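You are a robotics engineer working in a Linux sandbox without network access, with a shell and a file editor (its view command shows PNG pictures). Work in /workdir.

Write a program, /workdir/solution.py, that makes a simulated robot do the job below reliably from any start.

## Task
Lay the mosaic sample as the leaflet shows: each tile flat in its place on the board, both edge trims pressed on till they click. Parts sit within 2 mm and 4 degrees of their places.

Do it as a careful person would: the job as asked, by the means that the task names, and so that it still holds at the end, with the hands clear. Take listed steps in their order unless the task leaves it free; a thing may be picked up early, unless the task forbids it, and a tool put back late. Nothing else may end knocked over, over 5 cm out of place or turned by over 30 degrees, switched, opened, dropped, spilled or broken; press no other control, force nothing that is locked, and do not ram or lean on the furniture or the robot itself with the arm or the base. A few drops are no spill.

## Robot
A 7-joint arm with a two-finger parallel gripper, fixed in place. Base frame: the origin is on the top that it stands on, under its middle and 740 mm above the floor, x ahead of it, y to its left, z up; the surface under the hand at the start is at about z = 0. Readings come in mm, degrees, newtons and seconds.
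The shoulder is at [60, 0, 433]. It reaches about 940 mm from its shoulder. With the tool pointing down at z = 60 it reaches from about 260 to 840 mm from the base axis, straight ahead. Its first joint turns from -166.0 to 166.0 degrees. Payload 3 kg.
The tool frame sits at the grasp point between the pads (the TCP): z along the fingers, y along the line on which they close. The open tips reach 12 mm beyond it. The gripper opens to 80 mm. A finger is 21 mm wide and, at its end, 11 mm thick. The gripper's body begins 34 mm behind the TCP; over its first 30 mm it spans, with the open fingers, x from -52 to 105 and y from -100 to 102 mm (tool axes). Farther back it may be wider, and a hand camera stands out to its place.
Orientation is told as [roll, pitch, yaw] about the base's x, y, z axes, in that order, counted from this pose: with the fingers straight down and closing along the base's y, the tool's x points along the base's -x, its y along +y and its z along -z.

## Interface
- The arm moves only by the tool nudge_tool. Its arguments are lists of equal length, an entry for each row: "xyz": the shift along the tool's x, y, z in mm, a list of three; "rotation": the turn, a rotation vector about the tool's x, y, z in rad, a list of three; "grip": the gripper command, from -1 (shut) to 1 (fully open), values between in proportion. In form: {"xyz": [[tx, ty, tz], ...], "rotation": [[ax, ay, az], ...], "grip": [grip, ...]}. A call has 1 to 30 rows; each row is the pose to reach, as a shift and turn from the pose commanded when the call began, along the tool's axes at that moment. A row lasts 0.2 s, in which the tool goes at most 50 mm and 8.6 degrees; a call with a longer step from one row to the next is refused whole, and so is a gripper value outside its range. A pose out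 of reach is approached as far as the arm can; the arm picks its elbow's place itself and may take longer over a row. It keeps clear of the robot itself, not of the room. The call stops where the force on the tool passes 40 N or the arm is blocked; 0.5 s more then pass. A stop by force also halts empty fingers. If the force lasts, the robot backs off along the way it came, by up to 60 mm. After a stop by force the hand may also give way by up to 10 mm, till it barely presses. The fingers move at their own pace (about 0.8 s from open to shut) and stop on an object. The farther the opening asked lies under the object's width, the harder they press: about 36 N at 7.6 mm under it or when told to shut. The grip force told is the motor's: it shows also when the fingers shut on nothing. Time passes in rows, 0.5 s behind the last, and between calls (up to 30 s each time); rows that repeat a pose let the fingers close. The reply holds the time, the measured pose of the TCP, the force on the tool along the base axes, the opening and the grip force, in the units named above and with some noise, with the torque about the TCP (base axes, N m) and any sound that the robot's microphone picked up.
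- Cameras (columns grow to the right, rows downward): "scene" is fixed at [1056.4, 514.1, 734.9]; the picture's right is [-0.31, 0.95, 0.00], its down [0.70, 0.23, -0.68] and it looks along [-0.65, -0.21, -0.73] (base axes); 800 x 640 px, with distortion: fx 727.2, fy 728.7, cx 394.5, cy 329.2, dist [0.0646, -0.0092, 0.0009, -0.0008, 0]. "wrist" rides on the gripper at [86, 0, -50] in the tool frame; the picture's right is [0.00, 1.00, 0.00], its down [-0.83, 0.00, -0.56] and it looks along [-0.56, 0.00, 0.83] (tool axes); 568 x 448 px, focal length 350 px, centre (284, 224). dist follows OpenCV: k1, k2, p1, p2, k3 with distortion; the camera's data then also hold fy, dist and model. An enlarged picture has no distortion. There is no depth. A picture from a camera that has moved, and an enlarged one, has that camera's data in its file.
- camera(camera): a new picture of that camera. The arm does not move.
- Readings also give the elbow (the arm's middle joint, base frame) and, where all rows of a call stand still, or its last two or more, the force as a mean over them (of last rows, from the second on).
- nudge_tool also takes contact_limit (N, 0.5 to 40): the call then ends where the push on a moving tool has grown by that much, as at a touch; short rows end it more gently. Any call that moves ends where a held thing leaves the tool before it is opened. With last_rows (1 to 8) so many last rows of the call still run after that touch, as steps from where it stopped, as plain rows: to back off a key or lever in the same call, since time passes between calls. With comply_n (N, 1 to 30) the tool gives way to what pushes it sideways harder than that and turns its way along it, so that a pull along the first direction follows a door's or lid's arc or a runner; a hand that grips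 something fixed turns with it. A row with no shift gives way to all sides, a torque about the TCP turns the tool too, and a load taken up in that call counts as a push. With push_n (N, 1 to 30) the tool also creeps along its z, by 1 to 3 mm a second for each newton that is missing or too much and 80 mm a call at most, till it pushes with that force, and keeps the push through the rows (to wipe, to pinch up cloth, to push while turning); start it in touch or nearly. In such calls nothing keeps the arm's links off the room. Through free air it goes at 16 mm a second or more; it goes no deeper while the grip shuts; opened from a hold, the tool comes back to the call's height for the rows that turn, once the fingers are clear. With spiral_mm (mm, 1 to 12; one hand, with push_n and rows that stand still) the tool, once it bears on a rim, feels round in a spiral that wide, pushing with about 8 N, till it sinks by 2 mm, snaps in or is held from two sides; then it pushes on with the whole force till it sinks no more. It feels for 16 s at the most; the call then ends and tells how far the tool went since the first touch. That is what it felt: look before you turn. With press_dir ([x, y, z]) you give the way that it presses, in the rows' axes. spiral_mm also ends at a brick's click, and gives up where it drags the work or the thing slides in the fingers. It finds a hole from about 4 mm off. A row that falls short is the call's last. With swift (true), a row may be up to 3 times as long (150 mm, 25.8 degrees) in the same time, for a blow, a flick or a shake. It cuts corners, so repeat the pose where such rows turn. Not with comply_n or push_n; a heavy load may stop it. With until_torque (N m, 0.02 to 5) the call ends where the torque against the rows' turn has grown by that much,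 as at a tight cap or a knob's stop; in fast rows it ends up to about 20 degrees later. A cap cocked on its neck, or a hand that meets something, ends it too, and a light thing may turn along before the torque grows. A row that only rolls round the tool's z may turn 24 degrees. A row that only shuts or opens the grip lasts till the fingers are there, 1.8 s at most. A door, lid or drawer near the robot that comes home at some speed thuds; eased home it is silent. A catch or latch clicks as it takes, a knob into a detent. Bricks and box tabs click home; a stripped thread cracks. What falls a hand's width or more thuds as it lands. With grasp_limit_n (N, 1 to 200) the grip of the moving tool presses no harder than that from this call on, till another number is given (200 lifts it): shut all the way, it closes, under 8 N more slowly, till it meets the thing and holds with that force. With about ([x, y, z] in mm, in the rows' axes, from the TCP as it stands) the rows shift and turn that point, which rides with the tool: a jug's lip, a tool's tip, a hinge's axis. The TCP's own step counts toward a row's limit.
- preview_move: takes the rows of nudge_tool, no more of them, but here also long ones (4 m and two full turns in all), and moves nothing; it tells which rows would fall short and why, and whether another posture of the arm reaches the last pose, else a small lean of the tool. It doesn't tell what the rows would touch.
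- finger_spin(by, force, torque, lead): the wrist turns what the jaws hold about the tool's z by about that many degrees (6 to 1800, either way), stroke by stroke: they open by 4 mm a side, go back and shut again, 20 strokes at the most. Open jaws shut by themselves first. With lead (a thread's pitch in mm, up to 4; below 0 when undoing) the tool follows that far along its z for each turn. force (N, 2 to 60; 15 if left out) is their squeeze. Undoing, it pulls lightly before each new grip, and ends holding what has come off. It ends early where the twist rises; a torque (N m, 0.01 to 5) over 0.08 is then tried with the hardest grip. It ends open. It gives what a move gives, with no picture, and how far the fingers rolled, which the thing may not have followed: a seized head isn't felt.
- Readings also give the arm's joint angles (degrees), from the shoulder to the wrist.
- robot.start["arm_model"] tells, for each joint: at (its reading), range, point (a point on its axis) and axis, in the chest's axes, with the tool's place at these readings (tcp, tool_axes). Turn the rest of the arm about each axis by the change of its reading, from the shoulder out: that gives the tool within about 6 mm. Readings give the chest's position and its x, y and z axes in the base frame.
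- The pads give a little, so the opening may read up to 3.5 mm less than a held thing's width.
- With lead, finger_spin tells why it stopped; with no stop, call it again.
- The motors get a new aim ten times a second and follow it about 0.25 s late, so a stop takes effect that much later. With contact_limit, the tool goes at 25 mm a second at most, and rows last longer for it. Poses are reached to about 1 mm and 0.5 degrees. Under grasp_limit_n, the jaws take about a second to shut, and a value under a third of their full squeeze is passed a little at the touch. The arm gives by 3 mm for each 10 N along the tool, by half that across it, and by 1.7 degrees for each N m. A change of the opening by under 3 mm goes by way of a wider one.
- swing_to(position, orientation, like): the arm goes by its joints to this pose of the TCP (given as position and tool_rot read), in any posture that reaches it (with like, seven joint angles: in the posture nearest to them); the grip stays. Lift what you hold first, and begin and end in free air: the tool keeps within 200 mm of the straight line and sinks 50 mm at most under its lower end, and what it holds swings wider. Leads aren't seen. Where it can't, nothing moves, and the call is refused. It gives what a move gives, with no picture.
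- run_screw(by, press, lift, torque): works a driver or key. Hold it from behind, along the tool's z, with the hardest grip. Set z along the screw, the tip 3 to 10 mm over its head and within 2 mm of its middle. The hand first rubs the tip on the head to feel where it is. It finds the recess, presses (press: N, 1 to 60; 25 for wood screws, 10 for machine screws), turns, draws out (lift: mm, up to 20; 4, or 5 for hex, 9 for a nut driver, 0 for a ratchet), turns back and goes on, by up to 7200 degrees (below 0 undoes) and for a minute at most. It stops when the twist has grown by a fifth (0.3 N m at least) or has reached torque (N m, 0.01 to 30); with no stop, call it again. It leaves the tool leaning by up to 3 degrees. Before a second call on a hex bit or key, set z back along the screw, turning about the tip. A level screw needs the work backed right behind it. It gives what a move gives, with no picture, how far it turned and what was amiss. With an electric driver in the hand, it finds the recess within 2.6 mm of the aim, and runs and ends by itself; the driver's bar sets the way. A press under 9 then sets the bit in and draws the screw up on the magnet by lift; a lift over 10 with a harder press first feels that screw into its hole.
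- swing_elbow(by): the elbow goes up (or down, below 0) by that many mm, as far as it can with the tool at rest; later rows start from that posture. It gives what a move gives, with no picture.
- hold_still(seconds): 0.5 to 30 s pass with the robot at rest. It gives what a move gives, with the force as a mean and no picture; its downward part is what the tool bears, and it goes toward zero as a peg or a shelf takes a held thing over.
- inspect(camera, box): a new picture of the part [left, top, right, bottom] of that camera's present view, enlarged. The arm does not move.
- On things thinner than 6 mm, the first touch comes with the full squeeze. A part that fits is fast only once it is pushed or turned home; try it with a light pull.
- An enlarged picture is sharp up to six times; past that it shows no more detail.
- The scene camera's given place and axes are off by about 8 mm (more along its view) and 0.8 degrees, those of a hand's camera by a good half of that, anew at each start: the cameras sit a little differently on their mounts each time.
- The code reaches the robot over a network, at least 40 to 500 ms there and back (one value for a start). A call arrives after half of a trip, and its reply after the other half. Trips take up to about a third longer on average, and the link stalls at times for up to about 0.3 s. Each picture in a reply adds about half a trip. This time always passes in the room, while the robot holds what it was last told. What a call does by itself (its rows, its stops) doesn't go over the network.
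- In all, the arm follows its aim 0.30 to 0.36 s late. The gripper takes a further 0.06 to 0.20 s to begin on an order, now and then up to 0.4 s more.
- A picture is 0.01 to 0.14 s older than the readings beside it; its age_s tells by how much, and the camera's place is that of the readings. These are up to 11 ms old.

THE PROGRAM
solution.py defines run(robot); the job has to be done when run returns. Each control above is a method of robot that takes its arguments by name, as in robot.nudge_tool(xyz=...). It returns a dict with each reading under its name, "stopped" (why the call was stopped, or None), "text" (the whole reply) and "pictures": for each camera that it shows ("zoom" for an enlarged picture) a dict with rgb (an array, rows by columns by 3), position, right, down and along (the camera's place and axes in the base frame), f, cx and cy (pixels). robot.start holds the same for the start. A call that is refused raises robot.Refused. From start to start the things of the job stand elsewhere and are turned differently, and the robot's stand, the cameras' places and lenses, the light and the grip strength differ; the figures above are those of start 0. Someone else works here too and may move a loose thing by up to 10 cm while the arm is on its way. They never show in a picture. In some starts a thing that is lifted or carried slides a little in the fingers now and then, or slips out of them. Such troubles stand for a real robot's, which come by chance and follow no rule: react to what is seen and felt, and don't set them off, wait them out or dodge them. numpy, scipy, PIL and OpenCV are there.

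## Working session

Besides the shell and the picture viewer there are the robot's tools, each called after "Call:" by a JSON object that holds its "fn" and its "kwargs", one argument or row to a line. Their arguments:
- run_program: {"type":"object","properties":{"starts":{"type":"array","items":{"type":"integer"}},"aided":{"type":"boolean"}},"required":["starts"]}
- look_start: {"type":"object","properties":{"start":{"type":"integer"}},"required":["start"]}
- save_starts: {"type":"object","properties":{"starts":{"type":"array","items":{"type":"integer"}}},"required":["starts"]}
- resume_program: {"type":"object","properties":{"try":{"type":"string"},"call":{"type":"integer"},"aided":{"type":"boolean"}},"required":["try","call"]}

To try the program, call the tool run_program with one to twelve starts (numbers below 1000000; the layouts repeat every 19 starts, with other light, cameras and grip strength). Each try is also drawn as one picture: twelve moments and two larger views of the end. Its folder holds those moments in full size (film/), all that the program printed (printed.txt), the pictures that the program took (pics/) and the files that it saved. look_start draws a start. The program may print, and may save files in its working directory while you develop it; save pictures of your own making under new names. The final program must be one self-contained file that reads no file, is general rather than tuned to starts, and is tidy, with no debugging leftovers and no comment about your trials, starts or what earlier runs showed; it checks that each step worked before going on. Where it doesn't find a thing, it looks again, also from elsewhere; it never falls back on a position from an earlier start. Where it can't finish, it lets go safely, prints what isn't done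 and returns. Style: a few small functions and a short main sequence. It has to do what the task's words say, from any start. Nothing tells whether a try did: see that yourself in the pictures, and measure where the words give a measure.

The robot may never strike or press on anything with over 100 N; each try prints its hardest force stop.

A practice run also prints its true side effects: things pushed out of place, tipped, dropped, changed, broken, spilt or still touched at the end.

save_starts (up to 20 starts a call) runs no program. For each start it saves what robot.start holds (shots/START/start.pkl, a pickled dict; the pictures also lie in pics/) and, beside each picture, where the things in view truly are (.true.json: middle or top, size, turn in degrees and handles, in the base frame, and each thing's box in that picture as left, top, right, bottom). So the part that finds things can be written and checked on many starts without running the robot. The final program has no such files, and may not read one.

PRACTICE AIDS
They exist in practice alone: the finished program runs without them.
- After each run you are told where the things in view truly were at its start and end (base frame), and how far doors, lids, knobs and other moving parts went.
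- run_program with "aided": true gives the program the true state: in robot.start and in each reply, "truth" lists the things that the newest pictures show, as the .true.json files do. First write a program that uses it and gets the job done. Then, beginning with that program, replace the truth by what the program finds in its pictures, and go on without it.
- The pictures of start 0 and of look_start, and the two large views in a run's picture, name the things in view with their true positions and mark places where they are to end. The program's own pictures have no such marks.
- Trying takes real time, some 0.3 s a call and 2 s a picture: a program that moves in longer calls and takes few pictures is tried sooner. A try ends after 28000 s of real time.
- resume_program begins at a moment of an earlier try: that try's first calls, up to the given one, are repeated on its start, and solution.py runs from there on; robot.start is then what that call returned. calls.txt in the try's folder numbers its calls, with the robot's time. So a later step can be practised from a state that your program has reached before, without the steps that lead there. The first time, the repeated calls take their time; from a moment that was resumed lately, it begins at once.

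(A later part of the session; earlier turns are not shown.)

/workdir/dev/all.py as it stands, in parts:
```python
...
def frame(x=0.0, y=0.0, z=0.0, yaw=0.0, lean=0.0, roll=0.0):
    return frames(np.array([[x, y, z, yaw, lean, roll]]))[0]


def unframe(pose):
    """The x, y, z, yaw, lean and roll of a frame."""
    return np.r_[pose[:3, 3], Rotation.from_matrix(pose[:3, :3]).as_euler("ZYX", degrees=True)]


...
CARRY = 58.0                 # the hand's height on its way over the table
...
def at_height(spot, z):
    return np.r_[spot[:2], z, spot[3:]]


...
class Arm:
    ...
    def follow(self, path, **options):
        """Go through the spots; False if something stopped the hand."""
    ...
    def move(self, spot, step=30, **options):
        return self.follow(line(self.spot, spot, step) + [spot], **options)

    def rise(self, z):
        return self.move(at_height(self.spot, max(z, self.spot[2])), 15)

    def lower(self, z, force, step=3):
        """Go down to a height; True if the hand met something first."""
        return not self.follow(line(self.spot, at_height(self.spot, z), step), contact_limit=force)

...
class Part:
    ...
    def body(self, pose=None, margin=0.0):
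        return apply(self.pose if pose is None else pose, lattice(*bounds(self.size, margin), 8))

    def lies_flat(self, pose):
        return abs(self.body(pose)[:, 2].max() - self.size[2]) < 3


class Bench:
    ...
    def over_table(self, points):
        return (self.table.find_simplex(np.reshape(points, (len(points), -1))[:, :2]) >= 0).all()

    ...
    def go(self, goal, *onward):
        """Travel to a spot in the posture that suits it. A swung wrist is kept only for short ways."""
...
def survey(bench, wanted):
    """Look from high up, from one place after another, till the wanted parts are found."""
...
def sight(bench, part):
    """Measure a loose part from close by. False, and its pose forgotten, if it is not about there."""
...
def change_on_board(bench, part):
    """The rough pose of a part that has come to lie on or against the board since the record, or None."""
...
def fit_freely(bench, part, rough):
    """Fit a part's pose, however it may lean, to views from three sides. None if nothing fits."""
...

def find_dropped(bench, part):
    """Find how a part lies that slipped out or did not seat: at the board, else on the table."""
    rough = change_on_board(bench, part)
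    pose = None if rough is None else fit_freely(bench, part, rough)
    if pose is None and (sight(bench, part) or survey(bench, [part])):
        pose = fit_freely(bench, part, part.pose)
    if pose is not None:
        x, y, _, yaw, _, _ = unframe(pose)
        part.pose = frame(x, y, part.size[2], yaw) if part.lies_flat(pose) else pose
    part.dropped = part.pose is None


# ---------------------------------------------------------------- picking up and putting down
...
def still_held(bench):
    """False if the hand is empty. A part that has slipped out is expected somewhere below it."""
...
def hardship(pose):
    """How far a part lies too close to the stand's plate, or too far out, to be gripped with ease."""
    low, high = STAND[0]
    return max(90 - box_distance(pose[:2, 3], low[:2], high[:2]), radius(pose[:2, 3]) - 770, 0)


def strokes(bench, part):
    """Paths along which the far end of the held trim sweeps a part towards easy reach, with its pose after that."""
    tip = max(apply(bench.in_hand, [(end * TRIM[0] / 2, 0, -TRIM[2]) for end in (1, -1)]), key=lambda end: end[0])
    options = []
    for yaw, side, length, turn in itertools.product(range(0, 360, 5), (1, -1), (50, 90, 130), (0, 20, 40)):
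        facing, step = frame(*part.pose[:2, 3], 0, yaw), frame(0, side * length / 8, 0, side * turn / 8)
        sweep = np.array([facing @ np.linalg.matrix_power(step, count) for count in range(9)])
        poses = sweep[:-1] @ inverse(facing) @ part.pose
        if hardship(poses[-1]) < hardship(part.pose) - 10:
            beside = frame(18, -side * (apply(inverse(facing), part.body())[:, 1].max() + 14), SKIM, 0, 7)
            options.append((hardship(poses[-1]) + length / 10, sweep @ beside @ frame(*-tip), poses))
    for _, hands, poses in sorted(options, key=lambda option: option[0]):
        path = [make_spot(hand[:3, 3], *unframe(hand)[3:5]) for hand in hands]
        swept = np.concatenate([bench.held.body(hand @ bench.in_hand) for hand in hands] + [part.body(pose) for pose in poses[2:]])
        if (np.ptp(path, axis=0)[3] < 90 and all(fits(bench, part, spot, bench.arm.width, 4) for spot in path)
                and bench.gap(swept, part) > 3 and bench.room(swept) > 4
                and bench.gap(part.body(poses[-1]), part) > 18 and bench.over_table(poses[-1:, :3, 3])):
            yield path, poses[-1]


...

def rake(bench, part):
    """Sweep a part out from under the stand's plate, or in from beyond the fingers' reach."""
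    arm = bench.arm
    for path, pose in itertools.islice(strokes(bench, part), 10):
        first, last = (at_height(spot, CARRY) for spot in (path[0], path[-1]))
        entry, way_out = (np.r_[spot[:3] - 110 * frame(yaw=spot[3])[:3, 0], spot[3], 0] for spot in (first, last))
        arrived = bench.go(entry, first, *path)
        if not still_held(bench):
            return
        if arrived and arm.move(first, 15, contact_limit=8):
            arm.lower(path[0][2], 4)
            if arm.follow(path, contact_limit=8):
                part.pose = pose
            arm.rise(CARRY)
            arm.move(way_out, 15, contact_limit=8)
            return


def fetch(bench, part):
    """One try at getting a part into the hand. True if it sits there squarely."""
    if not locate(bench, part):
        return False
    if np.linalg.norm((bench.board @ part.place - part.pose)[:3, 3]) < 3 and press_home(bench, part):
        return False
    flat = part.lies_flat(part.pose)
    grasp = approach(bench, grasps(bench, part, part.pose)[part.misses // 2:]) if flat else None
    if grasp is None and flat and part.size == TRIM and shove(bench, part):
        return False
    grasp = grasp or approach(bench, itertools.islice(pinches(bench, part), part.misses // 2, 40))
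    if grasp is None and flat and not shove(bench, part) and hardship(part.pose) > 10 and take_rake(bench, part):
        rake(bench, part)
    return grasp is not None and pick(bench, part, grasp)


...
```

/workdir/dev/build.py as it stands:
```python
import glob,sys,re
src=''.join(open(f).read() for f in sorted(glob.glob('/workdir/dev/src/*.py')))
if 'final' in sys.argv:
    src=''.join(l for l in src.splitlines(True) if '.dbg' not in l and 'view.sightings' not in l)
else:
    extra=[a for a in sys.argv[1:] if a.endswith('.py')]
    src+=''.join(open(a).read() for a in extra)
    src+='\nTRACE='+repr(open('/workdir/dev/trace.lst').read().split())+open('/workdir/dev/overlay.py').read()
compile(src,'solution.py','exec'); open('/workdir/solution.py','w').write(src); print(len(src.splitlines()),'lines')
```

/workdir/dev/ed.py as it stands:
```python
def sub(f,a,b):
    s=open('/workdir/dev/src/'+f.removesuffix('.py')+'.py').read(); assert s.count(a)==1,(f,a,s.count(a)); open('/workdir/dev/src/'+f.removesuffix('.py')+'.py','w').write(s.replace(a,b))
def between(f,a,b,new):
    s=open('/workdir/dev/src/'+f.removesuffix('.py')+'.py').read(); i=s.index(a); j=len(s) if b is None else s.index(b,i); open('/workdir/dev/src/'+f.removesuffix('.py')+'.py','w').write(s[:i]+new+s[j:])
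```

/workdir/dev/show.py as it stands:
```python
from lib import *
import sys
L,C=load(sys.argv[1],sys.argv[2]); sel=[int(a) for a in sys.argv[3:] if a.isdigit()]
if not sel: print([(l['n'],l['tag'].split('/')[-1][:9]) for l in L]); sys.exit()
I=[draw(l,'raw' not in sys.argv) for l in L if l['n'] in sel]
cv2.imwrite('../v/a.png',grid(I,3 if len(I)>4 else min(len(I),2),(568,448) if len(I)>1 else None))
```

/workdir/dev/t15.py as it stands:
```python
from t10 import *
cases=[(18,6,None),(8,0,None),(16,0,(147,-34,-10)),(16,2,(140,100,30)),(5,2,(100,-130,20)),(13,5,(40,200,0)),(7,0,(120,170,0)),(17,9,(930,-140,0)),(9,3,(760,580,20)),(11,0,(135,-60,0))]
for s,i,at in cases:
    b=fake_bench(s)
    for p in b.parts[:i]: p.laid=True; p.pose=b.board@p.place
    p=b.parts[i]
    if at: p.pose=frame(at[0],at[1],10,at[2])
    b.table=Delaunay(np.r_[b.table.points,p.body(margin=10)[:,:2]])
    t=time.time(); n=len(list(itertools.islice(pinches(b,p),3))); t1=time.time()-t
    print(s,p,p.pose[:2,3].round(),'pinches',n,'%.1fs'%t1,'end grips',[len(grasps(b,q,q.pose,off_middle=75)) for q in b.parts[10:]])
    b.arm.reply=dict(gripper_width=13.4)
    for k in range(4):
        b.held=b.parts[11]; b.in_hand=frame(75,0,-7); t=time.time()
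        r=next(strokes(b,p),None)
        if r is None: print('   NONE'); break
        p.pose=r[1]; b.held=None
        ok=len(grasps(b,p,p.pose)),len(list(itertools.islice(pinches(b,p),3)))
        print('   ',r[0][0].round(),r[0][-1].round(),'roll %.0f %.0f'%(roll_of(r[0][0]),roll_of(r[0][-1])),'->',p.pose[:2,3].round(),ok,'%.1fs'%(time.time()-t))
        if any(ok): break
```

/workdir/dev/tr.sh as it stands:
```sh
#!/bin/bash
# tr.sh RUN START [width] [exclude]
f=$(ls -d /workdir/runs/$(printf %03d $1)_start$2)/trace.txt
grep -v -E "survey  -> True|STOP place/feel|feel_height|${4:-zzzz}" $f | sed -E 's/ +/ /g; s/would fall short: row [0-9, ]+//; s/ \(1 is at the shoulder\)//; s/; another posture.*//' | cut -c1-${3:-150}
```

Call:
{"fn": "run_program", "kwargs": {
  "starts": [75,65,73],
  "aided": true
}}

```text
start 75: the program ran to its end; ended at 361 s after 230 calls; force stops 0; side effects: none; picture: runs/034_start75/film.png
truly, at the start (base frame, mm): sample board middle [438.0, -35.0, 11.0], turned 0.0 degrees; large mosaic tile middle [644.0, -90.0, 5.0], turned -85.0 degrees; long mosaic tile middle [253.0, -137.0, 5.0], turned 137.0 degrees; small mosaic tile middle [754.0, 138.0, 5.0], turned -41.0 degrees; long mosaic tile middle [275.0, -28.0, 5.0], turned -45.0 degrees; long mosaic tile middle [499.0, -149.0, 5.0], turned 116.0 degrees; large mosaic tile middle [360.0, 139.0, 5.0], turned 10.0 degrees; long mosaic tile middle [204.0, 23.0, 5.0], turned -61.0 degrees; small mosaic tile middle [157.0, -47.0, 5.0], turned 38.0 degrees; small mosaic tile middle [742.0, 83.0, 5.0], turned -58.0 degrees; long mosaic tile middle [850.0, 62.0, 5.0], turned -13.0 degrees; edge trim middle [529.0, 69.0, 6.0], turned -3.0 degrees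; edge trim middle [507.0, 164.0, 6.0], turned -3.0 degrees; leaflet middle [428.0, 359.0, 133.0], turned 10.0 degrees
truly, at the end (base frame, mm): sample board middle [438.0, -35.0, 11.0], turned 0.0 degrees; large mosaic tile middle [644.0, -90.0, 5.0], turned -85.0 degrees; long mosaic tile middle [385.0, -61.0, 21.0], turned 179.0 degrees; small mosaic tile middle [754.0, 138.0, 5.0], turned -41.0 degrees; long mosaic tile middle [275.0, -28.0, 5.0], turned -45.0 degrees; long mosaic tile middle [499.0, -149.0, 5.0], turned 116.0 degrees; large mosaic tile middle [360.0, 139.0, 5.0], turned 10.0 degrees; long mosaic tile middle [204.0, 23.0, 5.0], turned -61.0 degrees; small mosaic tile middle [502.0, -61.0, 21.0], turned 180.0 degrees; small mosaic tile middle [742.0, 83.0, 5.0], turned -58.0 degrees; long mosaic tile middle [850.0, 62.0, 5.0], turned -13.0 degrees; edge trim middle [529.0, 69.0, 6.0], turned -3.0 degrees; edge trim middle [547.0, 115.0, 6.0], turned -9.0 degrees; leaflet middle [428.0, 359.0, 133.0], turned 10.0 degrees
Stopped: dev end
Not laid: blue large tile, teal long tile, black small tile, white large tile, grey long tile, black long tile, blue long tile, teal small tile, gold edge trim, gold edge trim
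calls 230 pics 38 real 190 cpu 20

start 65: the program ran to its end; ended at 249 s after 161 calls; force stops 0; side effects: none; picture: runs/034_start65/film.png
truly, at the start (base frame, mm): sample board middle [440.0, 179.0, 11.0], turned 45.0 degrees; large mosaic tile middle [593.0, 319.0, 5.0], turned 132.0 degrees; long mosaic tile middle [176.0, 157.0, 5.0], turned -124.0 degrees; small mosaic tile middle [699.0, 330.0, 5.0], turned 77.0 degrees; long mosaic tile middle [359.0, -4.0, 5.0], turned 131.0 degrees; long mosaic tile middle [487.0, 390.0, 5.0], turned 111.0 degrees; large mosaic tile middle [280.0, 43.0, 5.0], turned 177.0 degrees; long mosaic tile middle [234.0, 217.0, 5.0], turned 117.0 degrees; small mosaic tile middle [285.0, -64.0, 5.0], turned 2.0 degrees; small mosaic tile middle [657.0, 455.0, 5.0], turned 87.0 degrees; long mosaic tile middle [550.0, 566.0, 5.0], turned 39.0 degrees; edge trim middle [392.0, 302.0, 6.0], turned 51.0 degrees; edge trim middle [324.0, 319.0, 6.0], turned 35.0 degrees
truly, at the end (base frame, mm): sample board middle [440.0, 179.0, 11.0], turned 45.0 degrees; large mosaic tile middle [593.0, 319.0, 5.0], turned 132.0 degrees; long mosaic tile middle [421.0, 124.0, 21.0], turned 45.0 degrees; small mosaic tile middle [699.0, 330.0, 5.0], turned 77.0 degrees; long mosaic tile middle [359.0, -4.0, 5.0], turned 131.0 degrees; long mosaic tile middle [487.0, 390.0, 5.0], turned 111.0 degrees; large mosaic tile middle [280.0, 43.0, 5.0], turned 177.0 degrees; long mosaic tile middle [234.0, 217.0, 5.0], turned 117.0 degrees; small mosaic tile middle [285.0, -64.0, 5.0], turned 2.0 degrees; small mosaic tile middle [657.0, 455.0, 5.0], turned 87.0 degrees; long mosaic tile middle [550.0, 566.0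, 5.0], turned 39.0 degrees; edge trim middle [330.0, 224.0, 6.0], turned 49.0 degrees; edge trim middle [324.0, 319.0, 6.0], turned 35.0 degrees; leaflet middle [205.0, 482.0, 133.0], turned 52.0 degrees
Stopped: dev end
Not laid: blue large tile, teal long tile, black small tile, white large tile, grey long tile, blue small tile, black long tile, blue long tile, teal small tile, gold edge trim, gold edge trim
calls 161 pics 32 real 131 cpu 12

start 73: the program ran to its end; ended at 185 s after 124 calls; force stops 0; side effects: none; picture: runs/034_start73/film.png
truly, at the start (base frame, mm): sample board middle [379.0, -21.0, 11.0], turned 179.0 degrees; large mosaic tile middle [485.0, 253.0, 5.0], turned 73.0 degrees; long mosaic tile middle [222.0, -13.0, 5.0], turned -126.0 degrees; small mosaic tile middle [628.0, 233.0, 5.0], turned 124.0 degrees; long mosaic tile middle [179.0, 125.0, 5.0], turned -175.0 degrees; long mosaic tile middle [639.0, 11.0, 5.0], turned 14.0 degrees; large mosaic tile middle [381.0, 212.0, 5.0], turned -33.0 degrees; long mosaic tile middle [247.0, 225.0, 5.0], turned 32.0 degrees; small mosaic tile middle [249.0, 159.0, 5.0], turned 95.0 degrees; small mosaic tile middle [464.0, 172.0, 5.0], turned -131.0 degrees; long mosaic tile middle [574.0, 155.0, 5.0], turned 171.0 degrees; edge trim middle [421.0, 103.0, 6.0], turned 3.0 degrees; edge trim middle [741.0, 50.0, 6.0], turned 119.0 degrees
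truly, at the end (base frame, mm): sample board middle [379.0, -21.0, 11.0], turned 179.0 degrees; large mosaic tile middle [485.0, 253.0, 5.0], turned 73.0 degrees; long mosaic tile middle [433.0, 4.0, 21.0], turned 179.0 degrees; small mosaic tile middle [628.0, 233.0, 5.0], turned 124.0 degrees; long mosaic tile middle [179.0, 125.0, 5.0], turned -175.0 degrees; long mosaic tile middle [639.0, 11.0, 5.0], turned 14.0 degrees; large mosaic tile middle [381.0, 212.0, 5.0], turned -33.0 degrees; long mosaic tile middle [247.0, 225.0, 5.0], turned 32.0 degrees; small mosaic tile middle [249.0, 159.0, 5.0], turned 95.0 degrees; small mosaic tile middle [464.0, 172.0, 5.0], turned -131.0 degrees; long mosaic tile middle [574.0, 155.0, 5.0], turned 171.0 degrees; edge trim middle [421.0, 103.0, 6.0], turned 3.0 degrees; edge trim middle [741.0, 50.0, 6.0], turned 119.0 degrees
Stopped: dev end
Not laid: blue large tile, teal long tile, black small tile, white large tile, grey long tile, blue small tile, black long tile, blue long tile, teal small tile, gold edge trim, gold edge trim
calls 124 pics 18 real 89 cpu 7
```

```bash
cd /workdir/dev; ./tr.sh 34 75 150 | tail -22; ./tr.sh 34 65 150 | tail -22; python3 show.py 34 75
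```

```text
 131 195 pick gold edge trim G[581.6 160.2 18. 177. 0. ] o28 -> False 
 131 195 take_rake blue small tile -> True 
 152 231 rake blue small tile -> None 
 159 250 STOP set_down the force on the tool changed by as much (622.50 104.20 20.30) (0.30 0.20 0.50) 13.10
 161 257 set_down -> None [5.2]
 168 268 sight blue small tile -> True (0.99 True [-0.17 -0.7 1.02] [196.8 -41.2 10. 10.5 0. 0. ]) 
 169 268 preview row 4, 5, 6, 7, 8 (row 4: the arm would meet the robot's body; short by 27.0 mm and 0.0 degrees; another postu
 170 268 preview row 5, 6, 7, 8, 9, 10 (row 5: the arm would meet the robot's body; short by 23.0 mm and 0.0 degrees; another p
 172 274 go [196.82 -41.16 40.42 185.46 -12. ] -> False 
 178 284 pick blue small tile G[196.8 -41.2 17.4 190.5 -20. ] o37.0 -> False 
 185 294 STOP set_down the force on the tool changed by as much (356.40 -160.70 19.10) (0.40 0.00 0.90) 22.30
 187 301 set_down -> None 
 190 303 sight blue small tile -> True (1.00 True [-0.23 -0.59 0.57] [ 355.3 -159.6 10. 48.2 0. 0. ]) 
 202 320 measure_hold -> True (0.35 0.49) 
 203 322 pick blue small tile G[ 355.3 -159.6 15.5 138.2 0. ] o37 -> True 
 206 328 board_in_place -> True ([0.07 0.11 0.1 ] [0.05 0.06 0.07] 0.92) 
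 222 350 press_home blue small tile -> True (-0.10) 
 227 358 ===== 7 black long tile [205.3 21. 10. 120. 0. 0. ]
 227 358 ===== 8 blue long tile [852.1 60. 10. 165. 0. 0. ]
 227 358 ===== 9 teal small tile [744.1 82.5 10. 33. 0. 0. ]
 227 358 ===== 10 gold edge trim [528.3 69.6 11. 176.5 0. 0. ]
 227 358 ===== 11 gold edge trim [547. 115.9 11. -7.9 0. 0. ]
 105 165 preview row 14 (row 14: the arm would meet the robot's body; short by 4.0 mm and 0.0 degrees
 105 165 go [227.81 102.55 38.5 154.91 0. ] -> False 
 106 165 preview row 3, 4, 5, 6, 7 (row 3: the arm would meet the robot's body; short by 1.0 mm and 5.0 degrees; another postur
 107 165 preview row 4, 5, 6, 7 (row 4: the arm would meet the robot's body; short by 1.0 mm and 5.0 degrees
 113 180 pick white long tile G[227.8 102.5 16.4 144.9 -12. ] o63.00000000000001 -> False 
 118 190 set_down -> None 
 121 192 sight white long tile -> True (1.00 True [ 0.48 -0.33 -0.64] [308.6 261.8 10. 30.2 0. 0. ]) 
 129 203 measure_hold -> True (-0.44 0.52) 
 130 205 pick white long tile G[308.6 261.8 15.5 120.2 0. ] o63 -> True 
 134 212 board_in_place -> True ([0.05 0.39 0.03] [0.03 0.05 0.04] 0.96) 
 153 239 press_home white long tile -> True (0.10) 
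 158 246 ===== 1 blue large tile [593.2 318.7 10. 42. 0. 0. ]
 158 246 ===== 2 teal long tile [359.2 -3.8 10. 132. 0. 0. ]
 158 246 ===== 3 black small tile [699.7 330.7 10. 72. 0. 0. ]
 158 246 ===== 4 white large tile [279.7 44.2 10. -3. 0. 0. ]
 158 246 ===== 5 grey long tile [486.7 389.2 10. 111. 0. 0. ]
 158 246 ===== 6 blue small tile [285.7 -62.3 10. 9. 0. 0. ]
 158 246 ===== 7 black long tile [235. 217. 10. 117. 0. 0.]
 158 246 ===== 8 blue long tile [549.7 566.2 10. 39. 0. 0. ]
 158 246 ===== 9 teal small tile [656.2 455.2 10. 81. 0. 0. ]
 158 246 ===== 10 gold edge trim [ 324.1 318.6 11. -144.6 0. 0. ]
 158 246 ===== 11 gold edge trim [ 330.4 223.8 11. -130.8 0. 0. ]
[(2, 'find_fixt'), (5, 'measure_b'), (8, 'measure_b'), (11, 'measure_b'), (16, 'measure_b'), (19, 'measure_b'), (22, 'measure_b'), (25, 'measure_b'), (30, 'measure_b'), (35, 'measure_l'), (38, 'correct_s'), (39, ''), (44, 'survey'), (45, 'survey'), (48, 'keep_reco'), (55, 'sight'), (73, 'measure_h'), (77, 'board_in_'), (94, 'held'), (111, 'keep_reco'), (118, 'sight'), (125, 'sight'), (132, 'rake'), (133, 'rake'), (141, 'rake'), (142, 'rake'), (144, 'rake'), (145, 'rake'), (147, 'rake'), (148, 'rake'), (151, 'rake'), (152, 'rake'), (168, 'sight'), (190, 'sight'), (202, 'measure_h'), (206, 'board_in_'), (212, 'held'), (227, 'keep_reco')]
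```

```bash
cd /workdir/dev; python3 show.py 34 75 132 133 144 145 147 148 raw; ./tr.sh 34 75 150 | sed -n '/===== 6/,/rake blue/p'; ./tr.sh 34 65 150 | sed -n '/===== 0/,/go .227/p' | head -20
```

```text
 111 160 ===== 6 blue small tile [162.1 -45. 10. 39. 0. 0. ]
 118 171 sight blue small tile -> True (1.00 True [-0.2 -0.7 1.03] [157.7 -46.6 10. 38.1 0. 0. ]) 
 118 171 shove blue small tile -> False 
 125 184 sight gold edge trim -> True (0.93 True None [506.7 164.1 11. -3. 0. 0. ]) 
 131 195 pick gold edge trim G[581.6 160.2 18. 177. 0. ] o28 -> False 
 131 195 take_rake blue small tile -> True 
 44 59 ===== 0 white long tile [177.7 158.2 10. 57. 0. 0. ]
 62 104 sight white long tile -> True (1.00 True [ 0.73 -0.41 -1.39] [176.4 157. 10. 56.6 0. 0. ]) 
 62 104 shove white long tile -> False 
 65 111 sight gold edge trim -> True (0.89 True None [392.3 301.9 11. 51.3 0. 0. ]) 
 71 122 pick gold edge trim G[439.2 360.4 18. 231.3 0. ] o28 -> False 
 71 122 take_rake white long tile -> True 
 88 144 rake white long tile -> None 
 91 147 STOP set_down the force on the tool changed by as much (379.50 281.70 17.50) (0.10 -0.80 -0.30) 13.40
 93 154 set_down -> None 
 100 165 sight white long tile -> True (1.00 True [ 0.67 -0.35 -0.7 ] [227.8 102.5 10. 54.9 0. 0. ]) 
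 101 165 preview row 2, 3, 4, 5, 6 (row 2: the arm would meet the robot's body; short by 3.0 mm and 7.0 degrees; another postur
 102 165 preview row 2, 3, 4, 5, 6, 7, 8 (row 2: the arm would meet the robot's body; short by 2.0 mm and 4.0 degrees; another 
 103 165 preview row 13 (row 13: the arm would meet the robot's body; short by 4.0 mm and 0.0 degrees
 104 165 preview row 21 (row 21: the arm would meet the robot's body; short by 6.0 mm and 0.0 degrees
 105 165 preview row 14 (row 14: the arm would meet the robot's body; short by 4.0 mm and 0.0 degrees
 105 165 go [227.81 102.55 38.5 154.91 0. ] -> False 
```

View /workdir/v/a.png

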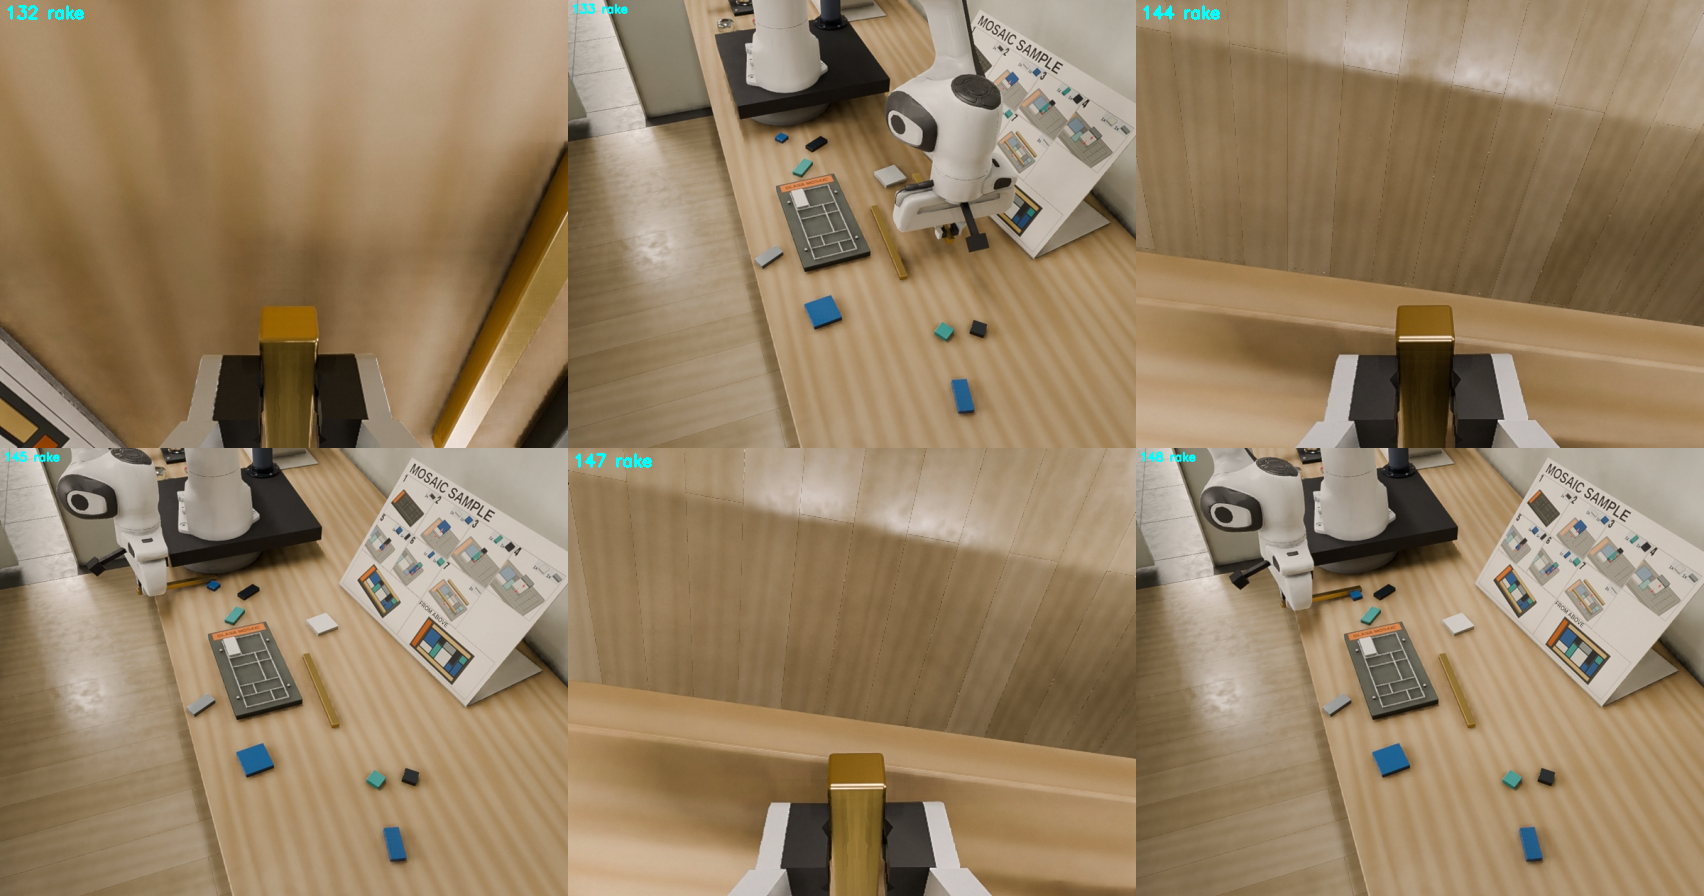

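```bash
cd /workdir/dev; python3 - <<'E'
from ed import *
between('90_job','def rake(bench, part):','def fetch','''def rake(bench, part):
    """Sweep a part out from under the stand's plate, or in from beyond the fingers' reach."""
    arm = bench.arm
    for path, pose in itertools.islice(strokes(bench, part), 10):
        way_in = [at_height(spot, CARRY) for spot in path[::-1]]
        entry = np.r_[way_in[0][:3] - 30 * frame(yaw=path[-1][3])[:3, 0], path[-1][3], 0]
        arrived = bench.go(entry, *way_in, *path)
        if not still_held(bench):
            return
        if arrived:
            if arm.move(way_in[0]) and arm.follow(way_in, contact_limit=8):
                arm.lower(path[0][2], 4)
                part.pose = pose if arm.follow(path, contact_limit=8) else part.pose
                arm.rise(CARRY)
            arm.move(entry, 15, contact_limit=8)
            return


''')
sub('90_job','''            options.append((hardship(poses[-1]) + length / 10, sweep @ beside @ frame(*-tip), poses))
''','''            hands = sweep @ beside @ frame(*-tip)
            risky = not bench.over_table((hands @ bench.in_hand)[:, :3, 3])
            options.append((hardship(poses[-1]) + length / 10 + 20 * risky, hands, poses))
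''')
between('85_look','def find_dropped(bench, part):',None,'''def find_dropped(bench, part):
    """Find how a part lies that slipped out or did not seat: at the board, on the table, or where it was let go."""
    guess, rough = part.pose, change_on_board(bench, part)
    pose = None if rough is None else fit_freely(bench, part, rough)
    if pose is None:
        found = sight(bench, part) or survey(bench, [part])
        pose = fit_freely(bench, part, part.pose if found else guess)
    if pose is not None:
        x, y, _, yaw, _, _ = unframe(pose)
        part.pose = frame(x, y, part.size[2], yaw) if part.lies_flat(pose) else pose
    part.dropped = part.pose is None
''')
E
python3 t15.py 2>&1 | head -8; python3 build.py; python3 t11.py 8
```

```text
18 blue small tile [157. -47.] pinches 0 1.0s end grips [4, 4]
    [252.  66.  41. 220.   7.] [335. -33.  41. 220.   7.] roll 201 227 -> [ 230. -134.] (2, 3) 0.7s
8 white long tile [176. 157.] pinches 0 2.6s end grips [4, 2]
    [276. 268.  41. 215.   7.] [294. 231.  41. 235.   7.] roll 164 190 -> [229.  99.] (2, 3) 1.6s
16 white long tile [147. -34.] pinches 0 1.3s end grips [4, 4]
    [ 266. -124.   41.  155.    7.] [266. -85.  41. 115.   7.] roll 186 137 -> [219.  52.] (0, 3) 1.3s
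16 teal long tile [140. 100.] pinches 0 2.6s end grips [4, 4]
    [243. 206.  41. 215.   7.] [290. 142.  41. 235.   7.] roll 167 203 -> [217.  16.] (0, 3) 0.9s
1674 lines
8 wall from shoulder 309
   0 white long tile [176. 157.] r195 NONE 2.8s
   7 black long tile [234. 217.] r278 pinch n8 off [0. 0.] twist 0 lean -12 rel 156 open 63 room 8 -> [60.  0.] r319 dyaw -8 0.3s
```

```bash
cd /workdir/dev; python3 - <<'E'
from ed import *
sub('90_job',"bench.over_table(poses[-1:, :3, 3]))","bench.over_table(part.body(poses[-1], 5)))")
E
python3 t15.py 2>&1 | head -12; python3 build.py
```

```text
18 blue small tile [157. -47.] pinches 0 1.0s end grips [4, 4]
    [ 153. -195.   41.  100.    7.] [ 281. -173.   41.  100.    7.] roll 165 138 -> [269. -27.] (8, 3) 1.4s
8 white long tile [176. 157.] pinches 0 2.7s end grips [4, 2]
    [276. 268.  41. 215.   7.] [294. 231.  41. 235.   7.] roll 164 190 -> [229.  99.] (2, 3) 1.6s
16 white long tile [147. -34.] pinches 0 1.3s end grips [4, 4]
    [ 266. -124.   41.  155.    7.] [266. -85.  41. 115.   7.] roll 186 137 -> [219.  52.] (0, 3) 1.3s
16 teal long tile [140. 100.] pinches 0 2.6s end grips [4, 4]
    [243. 206.  41. 215.   7.] [290. 142.  41. 235.   7.] roll 167 203 -> [217.  16.] (0, 3) 0.9s
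5 teal long tile [ 100. -130.] pinches 0 2.6s end grips [2, 4]
    [  -6. -237.   41.   60.    7.] [  34. -250.   41.   40.    7.] roll 166 136 -> [ 162. -178.] (0, 3) 3.4s
13 grey long tile [ 40. 200.] pinches 0 2.6s end grips [4, 0]
    [ 38. 351.  41. 255.   7.] [115. 327.  41. 275.   7.] roll 161 195 -> [152. 185.] (0, 0) 5.4s
1674 lines
```

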